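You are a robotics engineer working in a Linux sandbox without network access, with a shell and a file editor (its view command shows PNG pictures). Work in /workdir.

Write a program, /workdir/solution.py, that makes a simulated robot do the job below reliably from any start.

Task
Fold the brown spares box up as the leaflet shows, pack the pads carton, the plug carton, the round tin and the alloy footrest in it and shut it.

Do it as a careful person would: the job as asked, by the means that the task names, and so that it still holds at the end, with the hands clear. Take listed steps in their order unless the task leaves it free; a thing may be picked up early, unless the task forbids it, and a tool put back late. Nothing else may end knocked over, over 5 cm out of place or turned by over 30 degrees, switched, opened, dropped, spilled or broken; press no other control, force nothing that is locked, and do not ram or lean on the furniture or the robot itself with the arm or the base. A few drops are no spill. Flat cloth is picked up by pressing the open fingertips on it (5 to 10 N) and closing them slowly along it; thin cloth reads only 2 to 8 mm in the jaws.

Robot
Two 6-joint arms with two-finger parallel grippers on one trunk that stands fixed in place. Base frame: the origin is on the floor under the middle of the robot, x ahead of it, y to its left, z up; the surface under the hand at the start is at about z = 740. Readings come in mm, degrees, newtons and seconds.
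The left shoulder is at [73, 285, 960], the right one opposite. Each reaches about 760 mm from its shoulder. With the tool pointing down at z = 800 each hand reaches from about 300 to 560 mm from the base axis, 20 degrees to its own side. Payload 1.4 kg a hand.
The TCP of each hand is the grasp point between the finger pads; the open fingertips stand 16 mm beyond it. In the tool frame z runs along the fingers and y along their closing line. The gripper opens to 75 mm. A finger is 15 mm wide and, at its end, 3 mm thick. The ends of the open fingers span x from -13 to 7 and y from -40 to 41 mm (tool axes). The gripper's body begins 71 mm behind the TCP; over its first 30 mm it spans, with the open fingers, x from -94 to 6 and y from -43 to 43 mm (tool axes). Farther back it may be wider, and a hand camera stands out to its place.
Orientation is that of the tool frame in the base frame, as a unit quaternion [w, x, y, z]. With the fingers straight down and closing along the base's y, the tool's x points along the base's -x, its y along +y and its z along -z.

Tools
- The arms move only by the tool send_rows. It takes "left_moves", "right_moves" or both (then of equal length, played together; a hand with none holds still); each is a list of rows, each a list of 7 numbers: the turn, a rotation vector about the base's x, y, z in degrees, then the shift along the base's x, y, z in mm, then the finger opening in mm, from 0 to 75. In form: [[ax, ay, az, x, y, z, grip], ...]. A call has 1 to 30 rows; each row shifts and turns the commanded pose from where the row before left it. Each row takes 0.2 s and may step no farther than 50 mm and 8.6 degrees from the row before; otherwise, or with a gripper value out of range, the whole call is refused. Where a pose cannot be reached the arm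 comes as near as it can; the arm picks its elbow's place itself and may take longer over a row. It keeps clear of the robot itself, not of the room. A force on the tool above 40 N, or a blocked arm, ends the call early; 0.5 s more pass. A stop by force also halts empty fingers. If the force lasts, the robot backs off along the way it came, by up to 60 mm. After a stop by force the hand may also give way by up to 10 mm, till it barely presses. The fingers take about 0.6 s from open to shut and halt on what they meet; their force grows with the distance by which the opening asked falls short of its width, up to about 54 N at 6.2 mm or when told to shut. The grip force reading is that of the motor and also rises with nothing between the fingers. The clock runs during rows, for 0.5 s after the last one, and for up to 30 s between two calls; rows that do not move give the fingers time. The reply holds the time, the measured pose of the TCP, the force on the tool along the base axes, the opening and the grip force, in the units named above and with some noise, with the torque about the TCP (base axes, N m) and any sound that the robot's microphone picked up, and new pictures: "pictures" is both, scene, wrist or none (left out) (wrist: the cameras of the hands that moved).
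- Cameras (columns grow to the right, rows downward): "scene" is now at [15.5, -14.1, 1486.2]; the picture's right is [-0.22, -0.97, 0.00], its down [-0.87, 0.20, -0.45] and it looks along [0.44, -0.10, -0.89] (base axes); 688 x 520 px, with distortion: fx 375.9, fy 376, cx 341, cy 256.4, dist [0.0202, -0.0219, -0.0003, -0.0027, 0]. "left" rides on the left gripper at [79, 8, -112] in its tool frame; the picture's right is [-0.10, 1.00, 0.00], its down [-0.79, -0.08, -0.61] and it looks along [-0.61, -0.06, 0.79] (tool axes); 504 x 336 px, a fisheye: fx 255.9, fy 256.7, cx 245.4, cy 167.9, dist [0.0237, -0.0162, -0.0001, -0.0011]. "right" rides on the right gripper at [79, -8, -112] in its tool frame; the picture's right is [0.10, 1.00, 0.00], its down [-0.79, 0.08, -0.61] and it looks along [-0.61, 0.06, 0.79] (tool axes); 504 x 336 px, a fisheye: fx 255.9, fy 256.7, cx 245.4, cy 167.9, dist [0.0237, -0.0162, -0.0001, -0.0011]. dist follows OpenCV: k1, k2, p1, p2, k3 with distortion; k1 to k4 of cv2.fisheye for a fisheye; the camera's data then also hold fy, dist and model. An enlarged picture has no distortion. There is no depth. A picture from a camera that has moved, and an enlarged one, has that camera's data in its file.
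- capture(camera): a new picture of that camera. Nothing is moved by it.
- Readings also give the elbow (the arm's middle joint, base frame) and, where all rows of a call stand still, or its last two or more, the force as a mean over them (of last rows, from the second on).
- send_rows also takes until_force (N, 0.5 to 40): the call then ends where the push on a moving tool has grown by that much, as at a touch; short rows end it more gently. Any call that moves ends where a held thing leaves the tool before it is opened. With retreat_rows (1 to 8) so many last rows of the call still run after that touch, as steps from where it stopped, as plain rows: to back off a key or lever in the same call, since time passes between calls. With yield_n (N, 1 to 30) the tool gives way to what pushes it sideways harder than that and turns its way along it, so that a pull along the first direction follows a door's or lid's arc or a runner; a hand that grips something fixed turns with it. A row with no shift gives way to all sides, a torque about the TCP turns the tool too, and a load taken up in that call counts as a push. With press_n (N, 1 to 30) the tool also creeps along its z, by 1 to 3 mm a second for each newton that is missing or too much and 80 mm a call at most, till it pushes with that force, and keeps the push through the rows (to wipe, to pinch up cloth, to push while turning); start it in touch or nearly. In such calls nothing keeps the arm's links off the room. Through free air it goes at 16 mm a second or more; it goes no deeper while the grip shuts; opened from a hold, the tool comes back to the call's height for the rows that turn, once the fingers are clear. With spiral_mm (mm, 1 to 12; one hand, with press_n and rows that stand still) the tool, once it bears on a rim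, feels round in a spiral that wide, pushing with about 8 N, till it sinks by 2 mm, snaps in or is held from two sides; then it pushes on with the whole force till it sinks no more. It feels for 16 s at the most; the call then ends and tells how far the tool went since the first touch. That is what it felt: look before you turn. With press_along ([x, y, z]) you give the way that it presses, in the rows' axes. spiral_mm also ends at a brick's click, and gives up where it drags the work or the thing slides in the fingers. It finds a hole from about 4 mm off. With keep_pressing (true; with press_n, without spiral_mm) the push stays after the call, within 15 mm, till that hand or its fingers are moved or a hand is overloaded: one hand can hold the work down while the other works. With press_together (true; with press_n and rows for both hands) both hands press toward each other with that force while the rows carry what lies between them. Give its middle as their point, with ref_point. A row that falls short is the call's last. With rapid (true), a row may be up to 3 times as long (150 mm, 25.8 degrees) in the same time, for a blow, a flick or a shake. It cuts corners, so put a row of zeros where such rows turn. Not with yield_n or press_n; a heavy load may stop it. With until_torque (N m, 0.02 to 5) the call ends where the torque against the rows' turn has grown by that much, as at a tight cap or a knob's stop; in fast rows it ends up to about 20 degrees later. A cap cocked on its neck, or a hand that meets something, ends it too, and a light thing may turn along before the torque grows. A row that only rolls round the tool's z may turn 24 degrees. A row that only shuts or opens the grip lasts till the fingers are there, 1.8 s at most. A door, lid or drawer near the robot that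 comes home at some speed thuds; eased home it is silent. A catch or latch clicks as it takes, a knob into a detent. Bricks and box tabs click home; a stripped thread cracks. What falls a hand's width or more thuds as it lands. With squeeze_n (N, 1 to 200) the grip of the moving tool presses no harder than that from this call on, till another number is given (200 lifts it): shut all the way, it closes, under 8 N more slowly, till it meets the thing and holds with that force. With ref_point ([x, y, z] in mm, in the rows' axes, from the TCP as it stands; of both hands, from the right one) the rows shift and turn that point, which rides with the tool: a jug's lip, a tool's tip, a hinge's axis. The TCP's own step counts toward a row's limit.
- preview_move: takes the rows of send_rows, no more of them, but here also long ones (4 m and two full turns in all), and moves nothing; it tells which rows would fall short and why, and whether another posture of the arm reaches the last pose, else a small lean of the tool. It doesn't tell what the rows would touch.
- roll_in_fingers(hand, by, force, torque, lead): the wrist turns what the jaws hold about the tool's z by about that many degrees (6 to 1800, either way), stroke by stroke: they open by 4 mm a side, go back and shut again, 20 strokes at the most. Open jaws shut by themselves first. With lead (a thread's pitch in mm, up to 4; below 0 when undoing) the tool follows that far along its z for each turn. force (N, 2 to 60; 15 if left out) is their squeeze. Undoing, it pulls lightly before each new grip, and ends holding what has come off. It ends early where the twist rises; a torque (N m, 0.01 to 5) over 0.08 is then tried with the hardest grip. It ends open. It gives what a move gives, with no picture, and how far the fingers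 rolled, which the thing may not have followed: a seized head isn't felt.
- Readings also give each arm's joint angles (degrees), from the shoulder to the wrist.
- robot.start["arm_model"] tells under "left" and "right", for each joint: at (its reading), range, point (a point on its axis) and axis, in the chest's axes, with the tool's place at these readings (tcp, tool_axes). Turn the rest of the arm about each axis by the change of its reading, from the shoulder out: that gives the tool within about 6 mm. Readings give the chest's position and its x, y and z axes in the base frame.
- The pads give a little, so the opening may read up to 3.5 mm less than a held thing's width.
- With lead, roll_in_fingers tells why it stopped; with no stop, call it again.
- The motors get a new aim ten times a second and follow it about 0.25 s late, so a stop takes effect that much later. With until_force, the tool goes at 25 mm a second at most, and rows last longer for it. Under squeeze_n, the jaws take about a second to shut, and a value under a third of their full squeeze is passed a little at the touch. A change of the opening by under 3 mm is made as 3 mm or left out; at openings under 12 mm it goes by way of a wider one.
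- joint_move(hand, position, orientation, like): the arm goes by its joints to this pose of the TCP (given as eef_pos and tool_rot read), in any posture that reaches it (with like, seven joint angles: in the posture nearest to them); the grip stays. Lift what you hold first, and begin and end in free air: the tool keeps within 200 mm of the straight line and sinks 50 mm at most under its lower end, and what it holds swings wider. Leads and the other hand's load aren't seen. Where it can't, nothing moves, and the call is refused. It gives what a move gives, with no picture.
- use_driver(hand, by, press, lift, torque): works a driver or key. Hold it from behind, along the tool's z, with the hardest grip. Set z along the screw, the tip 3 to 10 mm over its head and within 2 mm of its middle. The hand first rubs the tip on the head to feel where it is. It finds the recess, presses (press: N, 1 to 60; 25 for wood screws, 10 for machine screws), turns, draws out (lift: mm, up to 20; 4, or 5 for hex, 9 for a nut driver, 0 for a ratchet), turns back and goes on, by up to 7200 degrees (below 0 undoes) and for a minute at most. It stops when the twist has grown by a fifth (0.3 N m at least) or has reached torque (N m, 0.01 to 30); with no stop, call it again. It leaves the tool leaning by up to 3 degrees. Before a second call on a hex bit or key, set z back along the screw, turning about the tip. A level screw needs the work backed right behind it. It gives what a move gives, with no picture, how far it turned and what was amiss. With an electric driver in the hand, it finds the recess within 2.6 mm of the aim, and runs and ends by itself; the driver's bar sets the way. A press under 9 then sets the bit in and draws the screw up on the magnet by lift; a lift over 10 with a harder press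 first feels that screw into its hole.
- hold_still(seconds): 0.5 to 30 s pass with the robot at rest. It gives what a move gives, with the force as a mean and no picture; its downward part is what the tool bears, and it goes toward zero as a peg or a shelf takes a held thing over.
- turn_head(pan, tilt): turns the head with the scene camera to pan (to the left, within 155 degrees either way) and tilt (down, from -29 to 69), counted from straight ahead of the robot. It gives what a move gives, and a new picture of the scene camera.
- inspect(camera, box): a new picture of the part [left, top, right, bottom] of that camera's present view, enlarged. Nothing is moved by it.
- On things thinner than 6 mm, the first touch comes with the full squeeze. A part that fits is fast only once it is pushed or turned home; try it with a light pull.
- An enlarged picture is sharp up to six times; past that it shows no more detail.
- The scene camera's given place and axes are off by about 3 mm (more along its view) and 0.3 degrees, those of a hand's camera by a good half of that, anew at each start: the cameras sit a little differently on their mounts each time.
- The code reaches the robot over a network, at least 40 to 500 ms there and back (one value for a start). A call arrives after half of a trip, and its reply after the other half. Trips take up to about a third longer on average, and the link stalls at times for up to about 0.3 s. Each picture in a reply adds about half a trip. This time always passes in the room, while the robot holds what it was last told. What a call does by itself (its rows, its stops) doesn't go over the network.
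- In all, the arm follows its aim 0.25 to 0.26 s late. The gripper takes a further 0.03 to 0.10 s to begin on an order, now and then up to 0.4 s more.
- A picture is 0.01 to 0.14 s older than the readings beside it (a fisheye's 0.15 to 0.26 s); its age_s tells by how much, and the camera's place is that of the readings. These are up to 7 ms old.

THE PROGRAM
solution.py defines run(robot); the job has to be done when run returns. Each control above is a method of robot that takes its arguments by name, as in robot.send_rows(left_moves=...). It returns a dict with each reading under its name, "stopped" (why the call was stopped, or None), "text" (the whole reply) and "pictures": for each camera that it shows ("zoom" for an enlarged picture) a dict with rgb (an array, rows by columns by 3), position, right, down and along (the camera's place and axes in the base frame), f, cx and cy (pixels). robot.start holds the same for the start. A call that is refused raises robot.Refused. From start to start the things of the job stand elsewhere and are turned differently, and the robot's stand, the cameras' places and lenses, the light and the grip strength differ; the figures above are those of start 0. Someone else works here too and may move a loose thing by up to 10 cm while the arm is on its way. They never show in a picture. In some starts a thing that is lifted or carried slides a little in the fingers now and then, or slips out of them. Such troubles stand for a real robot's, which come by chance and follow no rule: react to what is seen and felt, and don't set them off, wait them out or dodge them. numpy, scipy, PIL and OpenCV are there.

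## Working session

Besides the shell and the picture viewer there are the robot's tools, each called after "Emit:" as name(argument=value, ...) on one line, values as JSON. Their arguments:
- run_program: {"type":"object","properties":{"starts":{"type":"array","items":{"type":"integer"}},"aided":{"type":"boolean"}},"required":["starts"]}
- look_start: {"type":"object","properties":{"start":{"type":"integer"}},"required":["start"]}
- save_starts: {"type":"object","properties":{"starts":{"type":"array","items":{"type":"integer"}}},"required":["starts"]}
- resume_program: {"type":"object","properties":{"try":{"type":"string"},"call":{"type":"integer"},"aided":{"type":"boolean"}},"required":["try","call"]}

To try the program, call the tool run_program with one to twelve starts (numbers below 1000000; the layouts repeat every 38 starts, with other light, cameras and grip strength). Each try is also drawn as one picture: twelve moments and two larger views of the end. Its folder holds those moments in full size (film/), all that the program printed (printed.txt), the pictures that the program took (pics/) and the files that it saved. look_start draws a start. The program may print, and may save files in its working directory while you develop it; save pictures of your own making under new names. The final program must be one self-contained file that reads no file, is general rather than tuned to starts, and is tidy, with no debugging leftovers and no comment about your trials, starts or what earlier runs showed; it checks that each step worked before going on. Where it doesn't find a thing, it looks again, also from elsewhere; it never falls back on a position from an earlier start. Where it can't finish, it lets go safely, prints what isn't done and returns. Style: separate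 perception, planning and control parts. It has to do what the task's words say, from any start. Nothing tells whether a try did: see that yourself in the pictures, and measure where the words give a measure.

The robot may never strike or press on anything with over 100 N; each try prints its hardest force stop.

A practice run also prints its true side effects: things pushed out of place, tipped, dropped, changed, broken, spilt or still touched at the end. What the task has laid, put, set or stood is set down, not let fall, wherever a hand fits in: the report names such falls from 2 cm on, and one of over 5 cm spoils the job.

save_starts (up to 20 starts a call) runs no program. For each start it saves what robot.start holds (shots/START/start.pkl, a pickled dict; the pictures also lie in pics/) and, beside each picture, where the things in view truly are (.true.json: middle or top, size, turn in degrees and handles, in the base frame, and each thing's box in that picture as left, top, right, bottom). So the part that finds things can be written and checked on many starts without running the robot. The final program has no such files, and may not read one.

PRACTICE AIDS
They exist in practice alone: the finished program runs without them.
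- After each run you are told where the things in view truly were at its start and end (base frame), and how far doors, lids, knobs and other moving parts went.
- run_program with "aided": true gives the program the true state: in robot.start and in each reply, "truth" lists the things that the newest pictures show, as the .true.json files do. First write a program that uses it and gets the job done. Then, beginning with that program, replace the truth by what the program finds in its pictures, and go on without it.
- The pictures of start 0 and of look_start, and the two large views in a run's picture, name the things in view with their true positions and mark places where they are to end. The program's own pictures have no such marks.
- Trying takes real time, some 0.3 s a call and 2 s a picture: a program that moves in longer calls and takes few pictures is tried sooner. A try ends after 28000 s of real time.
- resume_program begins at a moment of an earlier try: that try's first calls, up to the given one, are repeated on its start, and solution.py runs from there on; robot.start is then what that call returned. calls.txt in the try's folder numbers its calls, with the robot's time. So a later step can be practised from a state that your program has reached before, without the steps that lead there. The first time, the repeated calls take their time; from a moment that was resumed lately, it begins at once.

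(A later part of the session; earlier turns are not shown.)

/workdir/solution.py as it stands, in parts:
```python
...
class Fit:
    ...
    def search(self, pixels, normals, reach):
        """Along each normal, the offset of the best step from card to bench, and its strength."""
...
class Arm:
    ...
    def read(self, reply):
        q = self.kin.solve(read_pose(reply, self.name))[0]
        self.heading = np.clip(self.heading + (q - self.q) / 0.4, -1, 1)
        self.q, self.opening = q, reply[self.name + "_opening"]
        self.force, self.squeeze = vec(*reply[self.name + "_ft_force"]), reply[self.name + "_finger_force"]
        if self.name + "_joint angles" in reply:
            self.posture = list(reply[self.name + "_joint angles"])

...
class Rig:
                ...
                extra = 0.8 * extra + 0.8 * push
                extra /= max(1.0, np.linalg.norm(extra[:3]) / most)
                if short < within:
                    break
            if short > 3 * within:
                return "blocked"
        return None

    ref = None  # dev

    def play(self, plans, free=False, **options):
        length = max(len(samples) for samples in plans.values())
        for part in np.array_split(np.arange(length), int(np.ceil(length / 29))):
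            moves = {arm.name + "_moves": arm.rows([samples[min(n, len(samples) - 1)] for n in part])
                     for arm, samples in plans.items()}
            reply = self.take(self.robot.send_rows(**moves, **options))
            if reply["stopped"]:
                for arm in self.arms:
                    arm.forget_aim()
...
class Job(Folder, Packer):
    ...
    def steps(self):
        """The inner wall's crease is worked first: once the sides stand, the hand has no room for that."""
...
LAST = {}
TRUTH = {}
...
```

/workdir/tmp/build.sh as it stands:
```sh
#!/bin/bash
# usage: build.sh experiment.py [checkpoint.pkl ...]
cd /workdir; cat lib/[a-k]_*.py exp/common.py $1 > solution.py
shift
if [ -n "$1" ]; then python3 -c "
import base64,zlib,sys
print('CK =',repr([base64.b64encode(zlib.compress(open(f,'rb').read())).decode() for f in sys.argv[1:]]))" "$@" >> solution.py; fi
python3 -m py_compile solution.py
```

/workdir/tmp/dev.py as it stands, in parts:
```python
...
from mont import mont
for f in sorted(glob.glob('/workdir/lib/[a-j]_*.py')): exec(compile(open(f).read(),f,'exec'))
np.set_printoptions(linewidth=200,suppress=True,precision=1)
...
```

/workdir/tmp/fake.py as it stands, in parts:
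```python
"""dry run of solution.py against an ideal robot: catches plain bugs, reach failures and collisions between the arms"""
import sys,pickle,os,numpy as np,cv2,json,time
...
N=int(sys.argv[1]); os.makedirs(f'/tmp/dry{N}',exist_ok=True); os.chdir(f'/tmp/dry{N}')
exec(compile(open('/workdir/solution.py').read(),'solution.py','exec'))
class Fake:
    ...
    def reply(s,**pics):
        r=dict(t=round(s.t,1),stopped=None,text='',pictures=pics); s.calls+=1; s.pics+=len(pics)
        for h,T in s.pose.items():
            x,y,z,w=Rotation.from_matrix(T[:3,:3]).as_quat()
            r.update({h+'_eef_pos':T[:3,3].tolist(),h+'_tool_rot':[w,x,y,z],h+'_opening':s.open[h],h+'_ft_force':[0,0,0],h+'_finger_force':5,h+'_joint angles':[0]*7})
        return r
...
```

```bash
cd /workdir; cat > tmp/final.py <<'EOF'
import glob, re, sys
text = "".join(open(f).read() for f in sorted(glob.glob('/workdir/lib/[a-j]_*.py')))
text = text.replace("    ref = None  # dev\n\n", "")
text = "".join(l for l in text.splitlines(True) if not l.rstrip().endswith("# dev"))
head = '''"""Folds the brown spares box up, packs the four things in it and shuts it.

Parts: geometry and the box's model; perception; control of the arms; planning of poses and paths; the job's steps.
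"""
'''
text = head + text
assert not re.search(r"\b(log|tell|TRUTH|LAST|truth_of)\b|\.ref\b|[^.\w]seen\(", text), re.findall(r".*\b(?:log|tell|TRUTH|LAST|truth_of)\b.*", text)
compile(text, 'solution.py', 'exec')
open(sys.argv[1] if len(sys.argv) > 1 else '/workdir/solution.py', 'w').write(text)
print(len(text.splitlines()), 'lines')
EOF
python3 tmp/final.py tmp/final_try.py; python3 -m pyflakes tmp/final_try.py 2>&1 | head; tmp/build.sh exp/full.py; cat exp/full.py; (python3 tmp/fake.py 0 2>&1 | tail -8) & (sleep 1; python3 tmp/fake.py 28 2>&1 | tail -8); wait
```

```text
python3.13: No module named pyflakes
def run(robot):
    dev_run(robot)
0 dry run ended: t 1019 calls 398 pics 76 cpu 19 stage 17 leaflet [[658.0, -33.0], [614.0, 385.0]]
28 dry run ended: t 1084 calls 424 pics 82 cpu 22 stage 17 leaflet [[521.0, -50.0], [543.0, 370.0]]
Traceback (most recent call last):
  File "/workdir/tmp/final.py", line 11, in <module>
    assert not re.search(r"\b(log|tell|TRUTH|LAST|truth_of)\b|\.ref\b|[^.\w]seen\(", text), re.findall(r".*\b(?:log|tell|TRUTH|LAST|truth_of)\b.*", text)
           ^^^^^^^^^^^^^^^^^^^^^^^^^^^^^^^^^^^^^^^^^^^^^^^^^^^^^^^^^^^^^^^^^^^^^^^^^^^^^^^
AssertionError: ['    logs = np.log(image + 25)', '    grey = np.log(top_view(view, view.rgb, (x0, 760), (y0, -100), TABLE_Z, 0.5)[0].mean(2) + 25)']
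```

```bash
cd /workdir; sed -i 's/r"\\b(log|tell|TRUTH|LAST|truth_of)\\b|/r"(?<![.\\w])(log|tell|TRUTH|LAST|truth_of)\\b|/' tmp/final.py; python3 tmp/final.py tmp/final_try.py; cat tmp/fake.py
```

```text
2353 lines
"""dry run of solution.py against an ideal robot: catches plain bugs, reach failures and collisions between the arms"""
import sys,pickle,os,numpy as np,cv2,json,time
sys.path.insert(0,'/workdir/tmp')
N=int(sys.argv[1]); os.makedirs(f'/tmp/dry{N}',exist_ok=True); os.chdir(f'/tmp/dry{N}')
exec(compile(open('/workdir/solution.py').read(),'solution.py','exec'))
class Fake:
    class Refused(Exception): pass
    def __init__(s,n):
        s.start=pickle.load(open(f'/workdir/shots/{n}/start.pkl','rb'))
        T={t['name']:t for c in ('left','right','scene') for t in json.load(open(f'/workdir/shots/{n}/pics/000_{c}.true.json'))['things']}
        t=T['brown spares box']; s.box=Box(*t['centre'][:2],t['yaw']); s.t=0; s.calls=0; s.pics=0
        s.things={k:Thing(KINDS[k],*T[k]['centre'][:2],T[k]['yaw']) if k in T else Thing(KINDS[k],300,-420,90) for k in KINDS}
        s.pose={h:read_pose(s.start,h) for h in ('left','right')}; s.open={h:75. for h in s.pose}
        s.mount={h:inverse(s.pose[h])@View(s.start['pictures'][h]).given for h in s.pose}
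        s.scene=dict(s.start['pictures']['scene']); s.held=None; s.job=None; s.warned={}
    def reply(s,**pics):
        r=dict(t=round(s.t,1),stopped=None,text='',pictures=pics); s.calls+=1; s.pics+=len(pics)
        for h,T in s.pose.items():
            x,y,z,w=Rotation.from_matrix(T[:3,:3]).as_quat()
            r.update({h+'_eef_pos':T[:3,3].tolist(),h+'_tool_rot':[w,x,y,z],h+'_opening':s.open[h],h+'_ft_force':[0,0,0],h+'_finger_force':5,h+'_joint angles':[0]*7})
        return r
    def cam(s,camera):
        if camera=='scene': return s.scene
        T=s.pose[camera]@s.mount[camera]
        return dict(s.start['pictures'][camera],position=T[:3,3],right=T[:3,0],down=T[:3,1],along=T[:3,2])
    def capture(s,camera): s.t+=.5; return s.reply(**{camera:s.cam(camera)})
    def turn_head(s,pan,tilt): return s.capture('scene')
    def inspect(s,camera,box): s.t+=.5; return s.reply(zoom=s.cam(camera))
    def warn(s,what,d):
        f=sys._getframe(); names=[]
        while f: names.append(f.f_code.co_name); f=f.f_back
        key=what,'<'.join([n for n in names if n not in ('warn','send_rows','g','play','move','move_both','check','attempt','dev_run','run','<module>','<lambda>')][:3])
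        s.warned[key]=min(d,s.warned.get(key,99))
    def check(s,h):
        j=s.job; H={a.name:a.hulls(s.pose[a.name],s.open[a.name]) for a in j.rig.arms}
        d=clearance(H['left'],H['right'],15.)
        if d<15: s.warn('arms',d)
        d=clearance(H[h],j.leaflet,10.)
        if d<10:
            k=int(np.argmin([clearance([x],j.leaflet,10.) for x in H[h]])); s.warn('leaflet %s part %d boxx %d %s'%(h,k,j.box['x'],'nearup' if j.box['far']>50 and (j.box['near']<60 or 50<j.box['far_wing'] and j.box['near_wing']<60) else ''),d)
        d=clearance(H[h][2:],[t.hull() for k,t in s.things.items() if k!=s.held],6.)
        if d<6: s.warn('things',d)
        if j.box:
            for n in PANELS:
                d=clearance(H[h][2:],j.box.slabs([n]),4.)
                if d<4: s.warn(n,d)
        d=min(x[:,2].min() for x in H[h][2:])-740
        if d<8: s.warn('bench',d)
    def send_rows(s,left_moves=None,right_moves=None,**k):
        s.sq=k.get('squeeze_n',getattr(s,'sq',200)); n=len(left_moves or right_moves); assert n<=30
        for i in range(n):
          for h,rows in (('left',left_moves),('right',right_moves)):
            if not rows: continue
            r=rows[i]; assert np.linalg.norm(r[:3])<=8.6 and np.linalg.norm(r[3:6])<=50 and 0<=r[6]<=75,r
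            s.pose[h]=frame(turn(r[:3])@s.pose[h][:3,:3],s.pose[h][:3,3]+r[3:6]); s.open[h]=max(r[6],2 if s.t>0 and any(f in ('tuck_ear','lift_lid') for f in (sys._getframe(k).f_code.co_name for k in range(2,10))) else 0)+(20 if h=='left' and s.sq<20 and 0<r[6]<55 and s.calls%3==0 else 0)
            if h=='right':
                for key,t in s.things.items():
                    w=t.kind.size[1]; d=s.pose[h][:3,3]-t.place
                    if s.held is None and s.sq==18 and r[6]<w and np.linalg.norm(d[:2])<40 and d[2]<30: s.held=key; s.rel=inverse(s.pose[h])@t.pose
                    if s.held==key:
                        P=s.pose[h]@s.rel; s.things[key]=Thing(t.kind,*P[:2,3],np.degrees(np.arctan2(P[1,0],P[0,0]))); s.things[key].place[2]=P[2,3]
                        if r[6]>w: s.held=None
                        else: s.open[h]=w
                    elif r[6]<1 and d[2]<30 and clearance(hull:=[apply(s.pose[h],p) for p in hand_parts(0)[:2]],[t.hull()],1.)<.5: t.place[:2]+=r[3:5]
            if CHECK and i%2==0: s.check(h)
        s.t+=.2*n+.8; return s.reply()
    def joint_move(s,hand,position,orientation,like=None):
        w,x,y,z=orientation; s.pose[hand]=frame(Rotation.from_quat([x,y,z,w]).as_matrix(),position); s.t+=1.5; return s.reply()
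    def hold_still(s,seconds): s.t+=seconds; return s.reply()
CHECK=len(sys.argv)>2
f=Fake(N)
def look(s,a,**k):
    s.box=s.box.changed(**{n:min(hi,dict(inner=46,flap=58,back=s.box['back']).get(n,max(72,s.box[n]))) for n,(lo,hi) in k.items()}); f.t+=.5; f.pics+=1; return True
def level_on(s,box): s.box=f.box; return True
def find(s,view,kind,xr,yr,others):
    t=f.things[kind.name]; return Thing(kind,*t.place[:2],t.yaw,CARD*s.box.holds(t.place))
Eyes.look=look; Eyes.review=lambda s,**k: True; Eyes.level_on=level_on; Eyes.find=find
seen=lambda *a: None; card_beyond=lambda *a: 0.; find_box=lambda *a: (f.box,1.)
BENCH={11:(303,-395),24:(247,-401),18:(215,-403),17:(247,-450),26:(247,-450),33:(247,-450),35:(247,-450)}
find_bench=lambda v: BENCH.get(N,(215,-450))
STOCK=pickle.load(open('/workdir/tmp/stock.pkl','rb'))
find_leaflet=lambda v: STOCK[N][0] if N in STOCK else [apply(frame(pos=({28:532,12:608}.get(N,690),30,740)),LEAFLET)]
init=Worker.__init__
def init2(s,r): init(s,r); f.job=s; s.eyes.fit=__import__('types').SimpleNamespace(support=1.,count=99)
Worker.__init__=init2
FRICTION_LAG[:]=0; STIFFNESS[:]=1e5; WRIST_DELAY[:]=0; PoseError.TYPICAL[:]=0
t0=time.time(); run(f); print(N,'dry run ended: t',round(f.t),'calls',f.calls,'pics',f.pics,'cpu',round(time.time()-t0),'stage',getattr(f.job,'stage',0), 'leaflet',f.job.leaflet and f.job.leaflet[0][:2,:2].round().tolist())
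for k,d in f.warned.items():
  if k[0] not in PANELS and k[0]!='bench': print('  near',k,round(d,1))
```

```bash
cd /workdir; python3 - <<'EOF'
s=open('tmp/fake.py').read()
s=s.replace("        for i in range(n):\n          for h,rows", "        cut=np.random.randint(n) if os.environ.get('SLIP') and np.random.rand()<.15 and 'press_n' not in k and s.held is None else -1\n        for i in range(n):\n          if i==cut: r=s.reply(); r['stopped']='stopped in row %d (left hand): the held thing left the tool'%(i+1); return r\n          for h,rows")
open('tmp/fake.py','w').write(s)
EOF
cp tmp/final_try.py solution.py; (SLIP=1 python3 tmp/fake.py 2 2>&1 | tail -8) & (SLIP=1 python3 tmp/fake.py 16 check 2>&1 | tail -18); wait; tmp/build.sh exp/full.py; rm -rf tmp/lib_070; cp -r lib tmp/lib_070
```

```text
  File "/workdir/tmp/fake.py", line 89, in <module>
    t0=time.time(); run(f); print(N,'dry run ended: t',round(f.t),'calls',f.calls,'pics',f.pics,'cpu',round(time.time()-t0),'stage',getattr(f.job,'stage',0), 'leaflet',f.job.leaflet and f.job.leaflet[0][:2,:2].round().tolist())
                    ~~~^^^
  File "solution.py", line 2350, in run
  File "solution.py", line 2340, in attempt
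  File "solution.py", line 1793, in crease
  File "solution.py", line 1593, in travel
  File "solution.py", line 1022, in play
  File "/workdir/tmp/fake.py", line 57, in send_rows
    s.pose[h]=frame(turn(r[:3])@s.pose[h][:3,:3],s.pose[h][:3,3]+r[3:6]); s.open[h]=max(r[6],2 if s.t>0 and any(f in ('tuck_ear','lift_lid') for f in (sys._getframe(k).f_code.co_name for k in range(2,10))) else 0)+(20 if h=='left' and s.sq<20 and 0<r[6]<55 and s.calls%3==0 else 0)
                                                                                                            ~~~^^^^^^^^^^^^^^^^^^^^^^^^^^^^^^^^^^^^^^^^^^^^^^^^^^^^^^^^^^^^^^^^^^^^^^^^^^^^^^^^^^^^^^^^^^^^^^
  File "/workdir/tmp/fake.py", line 57, in <genexpr>
    s.pose[h]=frame(turn(r[:3])@s.pose[h][:3,:3],s.pose[h][:3,3]+r[3:6]); s.open[h]=max(r[6],2 if s.t>0 and any(f in ('tuck_ear','lift_lid') for f in (sys._getframe(k).f_code.co_name for k in range(2,10))) else 0)+(20 if h=='left' and s.sq<20 and 0<r[6]<55 and s.calls%3==0 else 0)
                                                                                                                                                      ^^^^^^^^^^^^^^^^^^^^^^^^^^^^^^^^^^^^^^^^^^^^^^^^^^^^^^
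  File "/workdir/tmp/fake.py", line 57, in <genexpr>
    s.pose[h]=frame(turn(r[:3])@s.pose[h][:3,:3],s.pose[h][:3,3]+r[3:6]); s.open[h]=max(r[6],2 if s.t>0 and any(f in ('tuck_ear','lift_lid') for f in (sys._getframe(k).f_code.co_name for k in range(2,10))) else 0)+(20 if h=='left' and s.sq<20 and 0<r[6]<55 and s.calls%3==0 else 0)
                                                                                                                                                       ~~~~~~~~~~~~~^^^
ValueError: call stack is not deep enough
                                                                                                            ~~~^^^^^^^^^^^^^^^^^^^^^^^^^^^^^^^^^^^^^^^^^^^^^^^^^^^^^^^^^^^^^^^^^^^^^^^^^^^^^^^^^^^^^^^^^^^^^^
  File "/workdir/tmp/fake.py", line 57, in <genexpr>
    s.pose[h]=frame(turn(r[:3])@s.pose[h][:3,:3],s.pose[h][:3,3]+r[3:6]); s.open[h]=max(r[6],2 if s.t>0 and any(f in ('tuck_ear','lift_lid') for f in (sys._getframe(k).f_code.co_name for k in range(2,10))) else 0)+(20 if h=='left' and s.sq<20 and 0<r[6]<55 and s.calls%3==0 else 0)
                                                                                                                                                      ^^^^^^^^^^^^^^^^^^^^^^^^^^^^^^^^^^^^^^^^^^^^^^^^^^^^^^
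  File "/workdir/tmp/fake.py", line 57, in <genexpr>
    s.pose[h]=frame(turn(r[:3])@s.pose[h][:3,:3],s.pose[h][:3,3]+r[3:6]); s.open[h]=max(r[6],2 if s.t>0 and any(f in ('tuck_ear','lift_lid') for f in (sys._getframe(k).f_code.co_name for k in range(2,10))) else 0)+(20 if h=='left' and s.sq<20 and 0<r[6]<55 and s.calls%3==0 else 0)
                                                                                                                                                       ~~~~~~~~~~~~~^^^
ValueError: call stack is not deep enough
```

```bash
cd /workdir; sed -i 's/for k in range(2,10))) else 0)/for k in range(2,7))) else 0)/' tmp/fake.py; cat runs/0[56]*/stops.txt 2>/dev/null | grep -o "^.*left the tool" | sed -E 's/[0-9]+/N/' | sort | uniq -c; cp tmp/final_try.py solution.py; (SLIP=1 python3 tmp/fake.py 2 2>&1 | tail -8) & (SLIP=1 python3 tmp/fake.py 16 check 2>&1 | tail -18); wait; tmp/build.sh exp/full.py
```

```text
     16 stopped in row N (left hand): the held thing left the tool
     21 stopped in row N (right hand): the held thing left the tool
The box is folded, packed and shut.
2 dry run ended: t 991 calls 440 pics 76 cpu 22 stage 0 leaflet [[690.0, -180.0], [690.0, 240.0]]
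Trouble: the near_back ear does not stay in
The box is folded, packed and shut.
16 dry run ended: t 1008 calls 451 pics 77 cpu 28 stage 0 leaflet [[690.0, -180.0], [690.0, 240.0]]
  near ('things', 'raise_front<fold_front') 5.6
  near ('arms', 'travel<stand_up') 14.8
```

Emit:
run_program(starts=[114,142,116,118,120,121,122,124,127,129,130,132], aided=true)

```text
start 114: the program ran to its end; ended at 1401 s after 602 calls; force stops 1, the hardest at 40 N; side effects: none; picture: runs/070_start114/film.png
truly, at the start (base frame, mm): brown spares box middle [319.0, 23.0, 741.0], turned 41.0 degrees; pads carton middle [398.0, -225.0, 750.0], turned 61.0 degrees; brown spares box inside top [318.0, 25.0, 743.0], turned 41.0 degrees; plug carton middle [610.0, -132.0, 750.0], turned 32.0 degrees; round tin middle [360.0, -388.0, 750.0], turned -67.0 degrees; alloy footrest middle [300.0, -242.0, 750.0], turned -61.0 degrees; brown spares box back wall middle [245.0, 109.0, 741.0], turned to -0.0 degrees (shut 90.0, open 0.0); brown spares box left side middle [229.0, -53.0, 741.0], turned to 0.0 degrees (shut 90.0, open 0.0); brown spares box left back ear middle [156.0, 32.0, 741.0], turned to 0.0 degrees (shut 90.0, open 0.0); brown spares box right side middle [409.0, 100.0, 741.0], turned to -0.0 degrees (shut 90.0, open 0.0); brown spares box right back ear middle [335.0, 186.0, 741.0], turned to 0.0 degrees (shut 90.0, open 0.0); brown spares box front wall middle [392.0, -63.0, 741.0], turned to -0.0 degrees (shut 90.0, open 0.0); brown spares box lid middle [175.0, 192.0, 741.0], turned to -0.0 degrees (shut 90.0, open 0.0); brown spares box left front ear middle [302.0, -139.0, 741.0], turned to -0.0 degrees (shut 90.0, open 0.0); brown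 spares box wall top middle [412.0, -86.0, 741.0], turned to -0.0 degrees (shut 90.0, open 0.0); brown spares box right front ear middle [482.0, 14.0, 741.0], turned to -0.0 degrees (shut 90.0, open 0.0)
truly, at the end (base frame, mm): brown spares box middle [376.0, -86.0, 741.0], turned -4.0 degrees; pads carton middle [377.0, -50.0, 753.0], turned 85.0 degrees; brown spares box inside top [376.0, -84.0, 743.0], turned -4.0 degrees; plug carton middle [427.0, -86.0, 753.0], turned -94.0 degrees; round tin middle [369.0, -124.0, 753.0], turned -26.0 degrees; alloy footrest middle [319.0, -77.0, 753.0], turned 85.0 degrees; brown spares box wall top middle [369.0, -169.0, 795.0], turned to 82.0 degrees (shut 90.0, open 0.0); brown spares box left front ear middle [307.0, -164.0, 768.0], turned to 89.6 degrees (shut 90.0, open 0.0); brown spares box front wall middle [369.0, -172.0, 768.0], turned to 89.5 degrees (shut 90.0, open 0.0); brown spares box inner wall middle [370.0, -165.0, 769.0], turned to 97.1 degrees (shut 90.0, open 0.0); brown spares box lid flap middle [370.0, -161.0, 769.0], turned to 86.4 degrees (shut 90.0, open 0.0)
truly, parts that move: brown spares box back wall turns from 90 (shut) to 0 (open) degrees: -0 at the start, -1.8 to 90.6 on the way, 87.9 at the end; brown spares box left side turns from 90 (shut) to 0 (open) degrees: 0 at the start, 0 to 145.2 on the way, 89.6 at the end; brown spares box left back ear turns from 90 (shut) to 0 (open) degrees: 0 at the start, -17.9 to 172.1 on the way, 91.2 at the end; brown spares box right side turns from 90 (shut) to 0 (open) degrees: -0 at the start, -0 to 146.8 on the way, 89.6 at the end; brown spares box right back ear turns from 90 (shut) to 0 (open) degrees: 0 at the start, -23.9 to 172.1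 on the way, 91.5 at the end; brown spares box front wall turns from 90 (shut) to 0 (open) degrees: -0 at the start, -0.3 to 91 on the way, 89.5 at the end; brown spares box lid turns from 90 (shut) to 0 (open) degrees: -0 at the start, -0.7 to 93.4 on the way, 93.4 at the end; brown spares box left front ear turns from 90 (shut) to 0 (open) degrees: -0 at the start, -17.8 to 163.9 on the way, 89.6 at the end

start 142: the program ran to its end; ended at 1644 s after 674 calls; force stops 2, the hardest at 40 N; side effects: none; picture: runs/070_start142/film.png
truly, at the start (base frame, mm): brown spares box middle [264.0, 195.0, 741.0], turned -35.0 degrees; pads carton middle [368.0, -101.0, 750.0], turned -39.0 degrees; brown spares box inside top [265.0, 197.0, 743.0], turned -35.0 degrees; plug carton middle [370.0, -209.0, 750.0], turned -57.0 degrees; round tin middle [284.0, -224.0, 750.0], turned 143.0 degrees; alloy footrest middle [498.0, -225.0, 750.0], turned 60.0 degrees; brown spares box right front ear middle [297.0, 36.0, 741.0], turned to -0.0 degrees (shut 90.0, open 0.0); brown spares box right side middle [361.0, 128.0, 741.0], turned to 0.0 degrees (shut 90.0, open 0.0); brown spares box front wall middle [199.0, 102.0, 741.0], turned to -0.0 degrees (shut 90.0, open 0.0); brown spares box wall top middle [182.0, 78.0, 741.0], turned to -0.0 degrees (shut 90.0, open 0.0); brown spares box inner wall middle [165.0, 53.0, 741.0], turned to -0.0 degrees (shut 90.0, open 0.0); brown spares box right back ear middle [425.0, 220.0, 741.0], turned to 0.0 degrees (shut 90.0, open 0.0); brown spares box back wall middle [328.0, 288.0, 741.0], turned to -0.0 degrees (shut 90.0, open 0.0); brown spares box left side middle [167.0, 263.0, 741.0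], turned to 0.0 degrees (shut 90.0, open 0.0); leaflet middle [624.0, 150.0, 873.0], turned -93.0 degrees; brown spares box right lid wing middle [480.0, 319.0, 741.0], turned to 0.0 degrees (shut 90.0, open 0.0)
truly, at the end (base frame, mm): brown spares box middle [373.0, -82.0, 741.0], turned -2.0 degrees; pads carton middle [373.0, -47.0, 753.0], turned -92.0 degrees; brown spares box inside top [373.0, -80.0, 743.0], turned -2.0 degrees; plug carton middle [425.0, -77.0, 753.0], turned 88.0 degrees; round tin middle [368.0, -121.0, 753.0], turned -128.0 degrees; alloy footrest middle [316.0, -75.0, 753.0], turned 88.0 degrees; brown spares box wall top middle [371.0, -165.0, 795.0], turned to 87.3 degrees (shut 90.0, open 0.0); brown spares box front wall middle [371.0, -169.0, 768.0], turned to 89.5 degrees (shut 90.0, open 0.0); brown spares box inner wall middle [371.0, -162.0, 769.0], turned to 91.9 degrees (shut 90.0, open 0.0); brown spares box lid flap middle [371.0, -158.0, 766.0], turned to 87.5 degrees (shut 90.0, open 0.0)
truly, parts that move: brown spares box right front ear turns from 90 (shut) to 0 (open) degrees: -0 at the start, -27.4 to 159.1 on the way, 89.6 at the end; brown spares box right side turns from 90 (shut) to 0 (open) degrees: 0 at the start, 0 to 148 on the way, 89.5 at the end; brown spares box front wall turns from 90 (shut) to 0 (open) degrees: -0 at the start, -0.5 to 90.7 on the way, 89.5 at the end; brown spares box wall top turns from 90 (shut) to 0 (open) degrees: -0 at the start, -0.6 to 88.8 on the way, 87.3 at the end; brown spares box inner wall turns from 90 (shut) to 0 (open) degrees: -0 at the start, -0 to 123.8 on the way, 91.9 at the end; brown spares box right back ear turns from 90 (shut) to 0 (open) degrees: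 0 at the start, -27.5 to 172.1 on the way, 89.6 at the end; brown spares box back wall turns from 90 (shut) to 0 (open) degrees: -0 at the start, -1.3 to 90.5 on the way, 89.7 at the end; brown spares box left side turns from 90 (shut) to 0 (open) degrees: 0 at the start, 0 to 144.4 on the way, 89.5 at the end

start 116: the program ran to its end; ended at 1471 s after 596 calls; force stops 0; side effects: none; picture: runs/070_start116/film.png
truly, at the start (base frame, mm): brown spares box middle [412.0, 230.0, 741.0], turned -13.0 degrees; pads carton middle [392.0, -27.0, 750.0], turned -28.0 degrees; brown spares box inside top [412.0, 232.0, 743.0], turned -13.0 degrees; plug carton middle [526.0, -2.0, 750.0], turned -23.0 degrees; round tin middle [454.0, -194.0, 750.0], turned -25.0 degrees; alloy footrest middle [276.0, -83.0, 750.0], turned -11.0 degrees; brown spares box left side middle [297.0, 257.0, 741.0], turned to 0.0 degrees (shut 90.0, open 0.0); brown spares box left front ear middle [271.0, 148.0, 741.0], turned to -0.0 degrees (shut 90.0, open 0.0); brown spares box front wall middle [386.0, 120.0, 741.0], turned to -0.0 degrees (shut 90.0, open 0.0); brown spares box wall top middle [379.0, 91.0, 741.0], turned to -0.0 degrees (shut 90.0, open 0.0); brown spares box inner wall middle [372.0, 62.0, 741.0], turned to -0.0 degrees (shut 90.0, open 0.0); brown spares box left back ear middle [323.0, 367.0, 741.0], turned to 0.0 degrees (shut 90.0, open 0.0); brown spares box back wall middle [438.0, 340.0, 741.0], turned to -0.0 degrees (shut 90.0, open 0.0); brown spares box right side middle [527.0, 203.0, 741.0], turned to 0.0 degrees (shut 90.0, open 0.0); brown spares box right front ear middle [501.0, 93.0, 741.0], turned to -0.0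 degrees (shut 90.0, open 0.0); brown spares box right back ear middle [553.0, 312.0, 741.0], turned to 0.0 degrees (shut 90.0, open 0.0)
truly, at the end (base frame, mm): brown spares box middle [385.0, -87.0, 741.0], turned 3.0 degrees; pads carton middle [380.0, -47.0, 753.0], turned -87.0 degrees; brown spares box inside top [385.0, -85.0, 743.0], turned 3.0 degrees; round tin middle [384.0, -122.0, 753.0], turned 70.0 degrees; alloy footrest middle [328.0, -83.0, 753.0], turned -87.0 degrees; brown spares box left front ear middle [327.0, -173.0, 768.0], turned to 89.6 degrees (shut 90.0, open 0.0); brown spares box wall top middle [390.0, -170.0, 795.0], turned to 86.5 degrees (shut 90.0, open 0.0); brown spares box front wall middle [390.0, -173.0, 768.0], turned to 89.5 degrees (shut 90.0, open 0.0); brown spares box inner wall middle [389.0, -166.0, 769.0], turned to 92.7 degrees (shut 90.0, open 0.0); brown spares box lid flap middle [389.0, -162.0, 770.0], turned to 86.8 degrees (shut 90.0, open 0.0)
truly, parts that move: brown spares box left side turns from 90 (shut) to 0 (open) degrees: 0 at the start, 0 to 144.9 on the way, 89.5 at the end; brown spares box left front ear turns from 90 (shut) to 0 (open) degrees: -0 at the start, -16.9 to 164.2 on the way, 89.6 at the end; brown spares box front wall turns from 90 (shut) to 0 (open) degrees: -0 at the start, -0.5 to 90.6 on the way, 89.5 at the end; brown spares box wall top turns from 90 (shut) to 0 (open) degrees: -0 at the start, -0.9 to 88.5 on the way, 86.5 at the end; brown spares box inner wall turns from 90 (shut) to 0 (open) degrees: -0 at the start, -0 to 123.5 on the way, 92.7 at the end; brown spares box left back ear turns from 90 (shut) to 0 (open) degrees: 0 at the start, -16.9 to 172 on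 the way, 90.2 at the end; brown spares box back wall turns from 90 (shut) to 0 (open) degrees: -0 at the start, -1 to 90.5 on the way, 87.8 at the end; brown spares box right side turns from 90 (shut) to 0 (open) degrees: 0 at the start, 0 to 147.8 on the way, 89.6 at the end

start 118: the program ran to its end; ended at 1751 s after 718 calls; force stops 4, the hardest at 40 N; side effects: none; picture: runs/070_start118/film.png
truly, at the start (base frame, mm): brown spares box middle [346.0, 110.0, 741.0], turned -25.0 degrees; pads carton middle [343.0, -184.0, 750.0], turned 161.0 degrees; brown spares box inside top [347.0, 112.0, 743.0], turned -25.0 degrees; plug carton middle [558.0, -130.0, 750.0], turned -170.0 degrees; round tin middle [515.0, -6.0, 750.0], turned -16.0 degrees; alloy footrest middle [537.0, -243.0, 750.0], turned 29.0 degrees; brown spares box right front ear middle [404.0, -42.0, 741.0], turned to -0.0 degrees (shut 90.0, open 0.0); brown spares box inner wall middle [272.0, -46.0, 741.0], turned to -0.0 degrees (shut 90.0, open 0.0); brown spares box wall top middle [285.0, -19.0, 741.0], turned to -0.0 degrees (shut 90.0, open 0.0); brown spares box left side middle [239.0, 161.0, 741.0], turned to 0.0 degrees (shut 90.0, open 0.0); brown spares box left front ear middle [191.0, 59.0, 741.0], turned to -0.0 degrees (shut 90.0, open 0.0); brown spares box front wall middle [298.0, 8.0, 741.0], turned to -0.0 degrees (shut 90.0, open 0.0); brown spares box left back ear middle [288.0, 262.0, 741.0], turned to 0.0 degrees (shut 90.0, open 0.0); brown spares box back wall middle [395.0, 212.0, 741.0], turned to -0.0 degrees (shut 90.0, open 0.0); brown spares box right side middle [453.0, 59.0, 741.0], turned to 0.0 degrees (shut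 90.0, open 0.0); brown spares box right back ear middle [501.0, 161.0, 741.0], turned to 0.0 degrees (shut 90.0, open 0.0)
truly, at the end (base frame, mm): brown spares box middle [388.0, -84.0, 741.0], turned -9.0 degrees; pads carton middle [394.0, -50.0, 753.0], turned -100.0 degrees; round tin middle [379.0, -120.0, 753.0], turned -39.0 degrees; brown spares box wall top middle [375.0, -167.0, 795.0], turned to 86.9 degrees (shut 90.0, open 0.0); brown spares box left front ear middle [313.0, -157.0, 768.0], turned to 89.6 degrees (shut 90.0, open 0.0); brown spares box front wall middle [374.0, -170.0, 768.0], turned to 89.5 degrees (shut 90.0, open 0.0); brown spares box inner wall middle [375.0, -163.0, 769.0], turned to 92.3 degrees (shut 90.0, open 0.0); brown spares box lid flap middle [376.0, -159.0, 766.0], turned to 87.4 degrees (shut 90.0, open 0.0)
truly, parts that move: brown spares box right front ear turns from 90 (shut) to 0 (open) degrees: -0 at the start, -26.7 to 154.2 on the way, 89.6 at the end; brown spares box inner wall turns from 90 (shut) to 0 (open) degrees: -0 at the start, -0 to 123.3 on the way, 92.3 at the end; brown spares box wall top turns from 90 (shut) to 0 (open) degrees: -0 at the start, -1 to 88.9 on the way, 86.9 at the end; brown spares box left side turns from 90 (shut) to 0 (open) degrees: 0 at the start, 0 to 144.8 on the way, 89.5 at the end; brown spares box left front ear turns from 90 (shut) to 0 (open) degrees: -0 at the start, -17.2 to 165 on the way, 89.6 at the end; brown spares box front wall turns from 90 (shut) to 0 (open) degrees: -0 at the start, -0.7 to 90.7 on the way, 89.5 at the end; brown spares box left back ear turns from 90 (shut) to 0 (open) degrees: 0 at the start, -17.3 to 172.1 on the way, 89.6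 at the end; brown spares box back wall turns from 90 (shut) to 0 (open) degrees: -0 at the start, -1.1 to 90.5 on the way, 89.6 at the end
Trouble: the back wall does not stay up
Trouble: the back wall does not stay up

start 120: the program ran to its end; ended at 1726 s after 646 calls; force stops 2, the hardest at 40 N; side effects: none; picture: runs/070_start120/film.png
truly, at the start (base frame, mm): brown spares box middle [416.0, 288.0, 741.0], turned -9.0 degrees; pads carton middle [436.0, -318.0, 750.0], turned 160.0 degrees; brown spares box inside top [416.0, 290.0, 743.0], turned -9.0 degrees; plug carton middle [566.0, -28.0, 750.0], turned -151.0 degrees; round tin middle [412.0, -1.0, 750.0], turned 22.0 degrees; alloy footrest middle [353.0, -105.0, 750.0], turned -134.0 degrees; brown spares box left front ear middle [282.0, 195.0, 741.0], turned to -0.0 degrees (shut 90.0, open 0.0); brown spares box front wall middle [399.0, 176.0, 741.0], turned to -0.0 degrees (shut 90.0, open 0.0); brown spares box wall top middle [394.0, 147.0, 741.0], turned to -0.0 degrees (shut 90.0, open 0.0); brown spares box inner wall middle [390.0, 118.0, 741.0], turned to -0.0 degrees (shut 90.0, open 0.0); brown spares box left side middle [299.0, 306.0, 741.0], turned to 0.0 degrees (shut 90.0, open 0.0); brown spares box right front ear middle [516.0, 159.0, 741.0], turned to -0.0 degrees (shut 90.0, open 0.0); brown spares box right side middle [533.0, 270.0, 741.0], turned to 0.0 degrees (shut 90.0, open 0.0); brown spares box left back ear middle [317.0, 417.0, 741.0], turned to 0.0 degrees (shut 90.0, open 0.0); brown spares box back wall middle [433.0, 400.0, 741.0], turned to -0.0 degrees (shut 90.0, open 0.0); brown spares box right back ear middle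 [550.0, 381.0, 741.0], turned to 0.0 degrees (shut 90.0, open 0.0)
truly, at the end (base frame, mm): brown spares box middle [381.0, -84.0, 741.0], turned -8.0 degrees; brown spares box inside top [381.0, -83.0, 743.0], turned -8.0 degrees; plug carton middle [432.0, -81.0, 753.0], turned 82.0 degrees; round tin middle [370.0, -119.0, 753.0], turned 104.0 degrees; alloy footrest middle [324.0, -72.0, 753.0], turned 82.0 degrees; brown spares box wall top middle [369.0, -167.0, 795.0], turned to 87.0 degrees (shut 90.0, open 0.0); brown spares box front wall middle [369.0, -170.0, 768.0], turned to 89.5 degrees (shut 90.0, open 0.0); brown spares box inner wall middle [370.0, -163.0, 769.0], turned to 92.2 degrees (shut 90.0, open 0.0); brown spares box lid flap middle [370.0, -159.0, 770.0], turned to 86.7 degrees (shut 90.0, open 0.0)
truly, parts that move: brown spares box left front ear turns from 90 (shut) to 0 (open) degrees: -0 at the start, -17.1 to 164.6 on the way, 89.6 at the end; brown spares box front wall turns from 90 (shut) to 0 (open) degrees: -0 at the start, -0.7 to 90.7 on the way, 89.5 at the end; brown spares box wall top turns from 90 (shut) to 0 (open) degrees: -0 at the start, -0.5 to 89.2 on the way, 87 at the end; brown spares box inner wall turns from 90 (shut) to 0 (open) degrees: -0 at the start, -0 to 122.9 on the way, 92.2 at the end; brown spares box left side turns from 90 (shut) to 0 (open) degrees: 0 at the start, 0 to 144.8 on the way, 89.6 at the end; brown spares box right front ear turns from 90 (shut) to 0 (open) degrees: -0 at the start, -27 to 160.4 on the way, 89.6 at the end; brown spares box right side turns from 90 (shut) to 0 (open) degrees: 0 at the start, 0 to 147.4 on the way, 89.6 at the end; brown spares box left back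 ear turns from 90 (shut) to 0 (open) degrees: 0 at the start, -17.2 to 172.1 on the way, 90.8 at the end
Trouble: the right arm was stopped on its way

start 121: the program ran to its end; ended at 1437 s after 592 calls; force stops 1, the hardest at 40 N; side effects: none; picture: runs/070_start121/film.png
truly, at the start (base frame, mm): brown spares box middle [436.0, 144.0, 741.0], turned -5.0 degrees; pads carton middle [523.0, -240.0, 750.0], turned 156.0 degrees; brown spares box inside top [436.0, 146.0, 743.0], turned -5.0 degrees; plug carton middle [558.0, -116.0, 750.0], turned 81.0 degrees; round tin middle [422.0, -156.0, 750.0], turned -177.0 degrees; alloy footrest middle [232.0, -233.0, 750.0], turned -169.0 degrees; brown spares box left front ear middle [309.0, 42.0, 741.0], turned to -0.0 degrees (shut 90.0, open 0.0); brown spares box left side middle [318.0, 154.0, 741.0], turned to 0.0 degrees (shut 90.0, open 0.0); brown spares box front wall middle [427.0, 31.0, 741.0], turned to -0.0 degrees (shut 90.0, open 0.0); brown spares box wall top middle [425.0, 2.0, 741.0], turned to -0.0 degrees (shut 90.0, open 0.0); brown spares box inner wall middle [422.0, -28.0, 741.0], turned to -0.0 degrees (shut 90.0, open 0.0); brown spares box left back ear middle [328.0, 266.0, 741.0], turned to 0.0 degrees (shut 90.0, open 0.0); brown spares box back wall middle [445.0, 257.0, 741.0], turned to -0.0 degrees (shut 90.0, open 0.0); brown spares box right front ear middle [545.0, 23.0, 741.0], turned to -0.0 degrees (shut 90.0, open 0.0); brown spares box right side middle [554.0, 135.0, 741.0], turned to 0.0 degrees (shut 90.0, open 0.0); brown spares box left lid wing middle [347.0, 377.0, 741.0], turned to 0.0 degrees (shut 90.0, open 0.0)
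truly, at the end (base frame, mm): brown spares box middle [373.0, -79.0, 741.0], turned -9.0 degrees; pads carton middle [375.0, -46.0, 753.0], turned -100.0 degrees; brown spares box inside top [373.0, -78.0, 743.0], turned -9.0 degrees; round tin middle [364.0, -118.0, 753.0], turned -97.0 degrees; alloy footrest middle [319.0, -70.0, 753.0], turned -100.0 degrees; brown spares box wall top middle [359.0, -162.0, 795.0], turned to 87.8 degrees (shut 90.0, open 0.0); brown spares box front wall middle [359.0, -165.0, 768.0], turned to 89.5 degrees (shut 90.0, open 0.0); brown spares box inner wall middle [360.0, -158.0, 769.0], turned to 91.5 degrees (shut 90.0, open 0.0); brown spares box lid flap middle [361.0, -153.0, 769.0], turned to 86.6 degrees (shut 90.0, open 0.0)
truly, parts that move: brown spares box left front ear turns from 90 (shut) to 0 (open) degrees: -0 at the start, -16 to 163.7 on the way, 89.6 at the end; brown spares box left side turns from 90 (shut) to 0 (open) degrees: 0 at the start, 0 to 144.4 on the way, 89.6 at the end; brown spares box front wall turns from 90 (shut) to 0 (open) degrees: -0 at the start, -0.6 to 91.2 on the way, 89.5 at the end; brown spares box wall top turns from 90 (shut) to 0 (open) degrees: -0 at the start, -0.7 to 89.5 on the way, 87.8 at the end; brown spares box inner wall turns from 90 (shut) to 0 (open) degrees: -0 at the start, -0 to 122.8 on the way, 91.5 at the end; brown spares box left back ear turns from 90 (shut) to 0 (open) degrees: 0 at the start, -16.1 to 172.1 on the way, 91.4 at the end; brown spares box back wall turns from 90 (shut) to 0 (open) degrees: -0 at the start, -1.3 to 90.6 on the way, 87.9 at the end; brown spares box right front ear turns from 90 (shut) to 0 (open) degrees: -0 at the start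, -25.7 to 153 on the way, 89.6 at the end

start 122: the program ran to its end; ended at 1512 s after 619 calls; force stops 1, the hardest at 40 N; side effects: none; picture: runs/070_start122/film.png
truly, at the start (base frame, mm): brown spares box middle [427.0, 103.0, 741.0], turned 21.0 degrees; pads carton middle [289.0, -179.0, 750.0], turned -115.0 degrees; brown spares box inside top [426.0, 105.0, 743.0], turned 21.0 degrees; plug carton middle [566.0, -128.0, 750.0], turned 56.0 degrees; round tin middle [393.0, -246.0, 750.0], turned 15.0 degrees; alloy footrest middle [507.0, -328.0, 750.0], turned 23.0 degrees; brown spares box left side middle [317.0, 60.0, 741.0], turned to 0.0 degrees (shut 90.0, open 0.0); brown spares box left back ear middle [276.0, 165.0, 741.0], turned to 0.0 degrees (shut 90.0, open 0.0); brown spares box left front ear middle [358.0, -44.0, 741.0], turned to -0.0 degrees (shut 90.0, open 0.0); brown spares box back wall middle [386.0, 209.0, 741.0], turned to -0.0 degrees (shut 90.0, open 0.0); brown spares box left lid wing middle [245.0, 274.0, 741.0], turned to 0.0 degrees (shut 90.0, open 0.0); brown spares box front wall middle [468.0, -2.0, 741.0], turned to -0.0 degrees (shut 90.0, open 0.0); brown spares box inner wall middle [489.0, -58.0, 741.0], turned to -0.0 degrees (shut 90.0, open 0.0); brown spares box wall top middle [479.0, -30.0, 741.0], turned to -0.0 degrees (shut 90.0, open 0.0); brown spares box lid middle [347.0, 309.0, 741.0], turned to 0.0 degrees (shut 90.0, open 0.0); brown spares box right side middle [537.0, 146.0, 741.0], turned to 0.0 degrees (shut 90.0, open 0.0)
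truly, at the end (base frame, mm): brown spares box middle [392.0, -86.0, 741.0], turned -2.0 degrees; pads carton middle [391.0, -50.0, 753.0], turned 87.0 degrees; brown spares box inside top [392.0, -84.0, 743.0], turned -2.0 degrees; plug carton middle [442.0, -82.0, 753.0], turned -93.0 degrees; round tin middle [387.0, -119.0, 753.0], turned 104.0 degrees; brown spares box wall top middle [389.0, -169.0, 795.0], turned to 88.0 degrees (shut 90.0, open 0.0); brown spares box front wall middle [389.0, -172.0, 768.0], turned to 89.5 degrees (shut 90.0, open 0.0); brown spares box inner wall middle [389.0, -165.0, 769.0], turned to 91.2 degrees (shut 90.0, open 0.0); brown spares box lid flap middle [389.0, -161.0, 771.0], turned to 87.3 degrees (shut 90.0, open 0.0)
truly, parts that move: brown spares box left side turns from 90 (shut) to 0 (open) degrees: 0 at the start, 0 to 144.7 on the way, 89.5 at the end; brown spares box left back ear turns from 90 (shut) to 0 (open) degrees: 0 at the start, -17.1 to 172.1 on the way, 91.9 at the end; brown spares box left front ear turns from 90 (shut) to 0 (open) degrees: -0 at the start, -17 to 163.8 on the way, 89.6 at the end; brown spares box back wall turns from 90 (shut) to 0 (open) degrees: -0 at the start, -1.7 to 90.6 on the way, 87.9 at the end; brown spares box left lid wing turns from 90 (shut) to 0 (open) degrees: 0 at the start, 0 to 172 on the way, 94.9 at the end; brown spares box front wall turns from 90 (shut) to 0 (open) degrees: -0 at the start, -0.7 to 90.6 on the way, 89.5 at the end; brown spares box inner wall turns from 90 (shut) to 0 (open) degrees: -0 at the start, -0 to 124 on the way, 91.2 at the end; brown spares box wall top turns from 90 (shut) to 0 (open) degrees: -0 at the start, -0.6 to 89.1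 on the way, 88 at the end

start 124: the program ran to its end; ended at 1673 s after 640 calls; force stops 1, the hardest at 40 N; side effects: none; picture: runs/070_start124/film.png
truly, at the start (base frame, mm): brown spares box middle [410.0, 248.0, 741.0], turned -25.0 degrees; pads carton middle [390.0, -143.0, 750.0], turned 155.0 degrees; brown spares box inside top [410.0, 250.0, 743.0], turned -25.0 degrees; plug carton middle [361.0, -229.0, 750.0], turned -12.0 degrees; round tin middle [611.0, -45.0, 750.0], turned 123.0 degrees; alloy footrest middle [481.0, -48.0, 750.0], turned -173.0 degrees; brown spares box left front ear middle [256.0, 195.0, 741.0], turned to -0.0 degrees (shut 90.0, open 0.0); brown spares box front wall middle [363.0, 145.0, 741.0], turned to -0.0 degrees (shut 90.0, open 0.0); brown spares box wall top middle [350.0, 118.0, 741.0], turned to -0.0 degrees (shut 90.0, open 0.0); brown spares box inner wall middle [338.0, 91.0, 741.0], turned to -0.0 degrees (shut 90.0, open 0.0); brown spares box left side middle [302.0, 297.0, 741.0], turned to 0.0 degrees (shut 90.0, open 0.0); brown spares box right front ear middle [470.0, 97.0, 741.0], turned to -0.0 degrees (shut 90.0, open 0.0); brown spares box right side middle [517.0, 199.0, 741.0], turned to 0.0 degrees (shut 90.0, open 0.0); brown spares box left back ear middle [349.0, 400.0, 741.0], turned to 0.0 degrees (shut 90.0, open 0.0); brown spares box back wall middle [457.0, 351.0, 741.0], turned to -0.0 degrees (shut 90.0, open 0.0); brown spares box right back ear middle [564.0, 301.0, 741.0], turned to 0.0 degrees (shut 90.0, open 0.0)
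truly, at the end (base frame, mm): brown spares box middle [379.0, -85.0, 741.0], turned -5.0 degrees; pads carton middle [381.0, -51.0, 753.0], turned -96.0 degrees; brown spares box inside top [379.0, -84.0, 743.0], turned -5.0 degrees; plug carton middle [430.0, -83.0, 753.0], turned -96.0 degrees; round tin middle [371.0, -124.0, 753.0], turned 102.0 degrees; brown spares box wall top middle [372.0, -168.0, 795.0], turned to 87.7 degrees (shut 90.0, open 0.0); brown spares box front wall middle [371.0, -172.0, 768.0], turned to 89.5 degrees (shut 90.0, open 0.0); brown spares box inner wall middle [372.0, -165.0, 769.0], turned to 91.5 degrees (shut 90.0, open 0.0); brown spares box lid flap middle [372.0, -160.0, 766.0], turned to 85.3 degrees (shut 90.0, open 0.0)
truly, parts that move: brown spares box left front ear turns from 90 (shut) to 0 (open) degrees: -0 at the start, -16.8 to 165.8 on the way, 89.6 at the end; brown spares box front wall turns from 90 (shut) to 0 (open) degrees: -0 at the start, -0.5 to 90.6 on the way, 89.5 at the end; brown spares box wall top turns from 90 (shut) to 0 (open) degrees: -0 at the start, -0.6 to 89.4 on the way, 87.7 at the end; brown spares box inner wall turns from 90 (shut) to 0 (open) degrees: -0 at the start, -0 to 125 on the way, 91.5 at the end; brown spares box left side turns from 90 (shut) to 0 (open) degrees: 0 at the start, 0 to 144.6 on the way, 89.7 at the end; brown spares box right front ear turns from 90 (shut) to 0 (open) degrees: -0 at the start, -26.6 to 158.7 on the way, 89.6 at the end; brown spares box right side turns from 90 (shut) to 0 (open) degrees: 0 at the start, 0 to 147.1 on the way, 89.7 at the end; brown spares box left back ear turns from 90 (shut) to 0 (open) degrees: 0 at the start, -16.9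 to 172 on the way, 89.6 at the end

start 127: the program ran to its end; ended at 2961 s after 1137 calls; force stops 1, the hardest at 40 N; side effects: none; picture: runs/070_start127/film.png
truly, at the start (base frame, mm): brown spares box middle [438.0, 184.0, 741.0], turned -14.0 degrees; pads carton middle [307.0, -111.0, 750.0], turned 123.0 degrees; brown spares box inside top [439.0, 185.0, 743.0], turned -14.0 degrees; plug carton middle [564.0, -222.0, 750.0], turned -158.0 degrees; round tin middle [372.0, -429.0, 750.0], turned 95.0 degrees; alloy footrest middle [472.0, -161.0, 750.0], turned -8.0 degrees; brown spares box left front ear middle [297.0, 103.0, 741.0], turned to -0.0 degrees (shut 90.0, open 0.0); brown spares box left side middle [324.0, 212.0, 741.0], turned to 0.0 degrees (shut 90.0, open 0.0); brown spares box wall top middle [404.0, 45.0, 741.0], turned to -0.0 degrees (shut 90.0, open 0.0); brown spares box front wall middle [411.0, 74.0, 741.0], turned to -0.0 degrees (shut 90.0, open 0.0); brown spares box inner wall middle [396.0, 16.0, 741.0], turned to -0.0 degrees (shut 90.0, open 0.0); brown spares box left back ear middle [351.0, 321.0, 741.0], turned to 0.0 degrees (shut 90.0, open 0.0); brown spares box right front ear middle [526.0, 46.0, 741.0], turned to -0.0 degrees (shut 90.0, open 0.0); brown spares box back wall middle [466.0, 293.0, 741.0], turned to -0.0 degrees (shut 90.0, open 0.0); brown spares box right side middle [553.0, 155.0, 741.0], turned to 0.0 degrees (shut 90.0, open 0.0); brown spares box right back ear middle [580.0, 264.0, 741.0], turned to 0.0 degrees (shut 90.0, open 0.0)
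truly, at the end (base frame, mm): brown spares box middle [386.0, -93.0, 741.0], turned 4.0 degrees; pads carton middle [382.0, -52.0, 753.0], turned 94.0 degrees; brown spares box inside top [386.0, -91.0, 743.0], turned 4.0 degrees; plug carton middle [434.0, -66.0, 753.0], turned 93.0 degrees; round tin middle [340.0, -118.0, 753.0], turned -95.0 degrees; alloy footrest middle [278.0, -298.0, 750.0], turned -91.0 degrees; brown spares box left front ear middle [329.0, -180.0, 769.0], turned to 89.6 degrees (shut 90.0, open 0.0); brown spares box wall top middle [391.0, -177.0, 795.0], turned to 87.1 degrees (shut 90.0, open 0.0); brown spares box lid flap middle [370.0, 179.0, 874.0], turned to 57.6 degrees (shut 90.0, open 0.0); brown spares box front wall middle [392.0, -180.0, 768.0], turned to 89.5 degrees (shut 90.0, open 0.0); brown spares box inner wall middle [391.0, -173.0, 769.0], turned to 92.1 degrees (shut 90.0, open 0.0); brown spares box left side middle [295.0, -99.0, 768.0], turned to 89.0 degrees (shut 90.0, open 0.0)
truly, parts that move: brown spares box left front ear turns from 90 (shut) to 0 (open) degrees: -0 at the start, -16.9 to 163.9 on the way, 89.6 at the end; brown spares box left side turns from 90 (shut) to 0 (open) degrees: 0 at the start, 0 to 144.7 on the way, 89 at the end; brown spares box wall top turns from 90 (shut) to 0 (open) degrees: -0 at the start, -0.8 to 88.6 on the way, 87.1 at the end; brown spares box front wall turns from 90 (shut) to 0 (open) degrees: -0 at the start, -0.9 to 90.9 on the way, 89.5 at the end; brown spares box inner wall turns from 90 (shut) to 0 (open) degrees: -0 at the start, -0 to 124.1 on the way, 92.1 at the end; brown spares box left back ear turns from 90 (shut) to 0 (open) degrees: 0 at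 the start, -17 to 172.1 on the way, 90.1 at the end; brown spares box right front ear turns from 90 (shut) to 0 (open) degrees: -0 at the start, -22.5 to 160.4 on the way, 89.6 at the end; brown spares box back wall turns from 90 (shut) to 0 (open) degrees: -0 at the start, -1.2 to 90.5 on the way, 31.2 at the end
Trouble: the alloy footrest is not in the box
Trouble: the alloy footrest is not in the box
Trouble: the alloy footrest is not in the box
Trouble: the alloy footrest is not in the box
Trouble: the alloy footrest is not in the box
Trouble: the alloy footrest is not in the box

start 129: the program ran to its end; ended at 1613 s after 662 calls; force stops 4, the hardest at 40 N; side effects: none; picture: runs/070_start129/film.png
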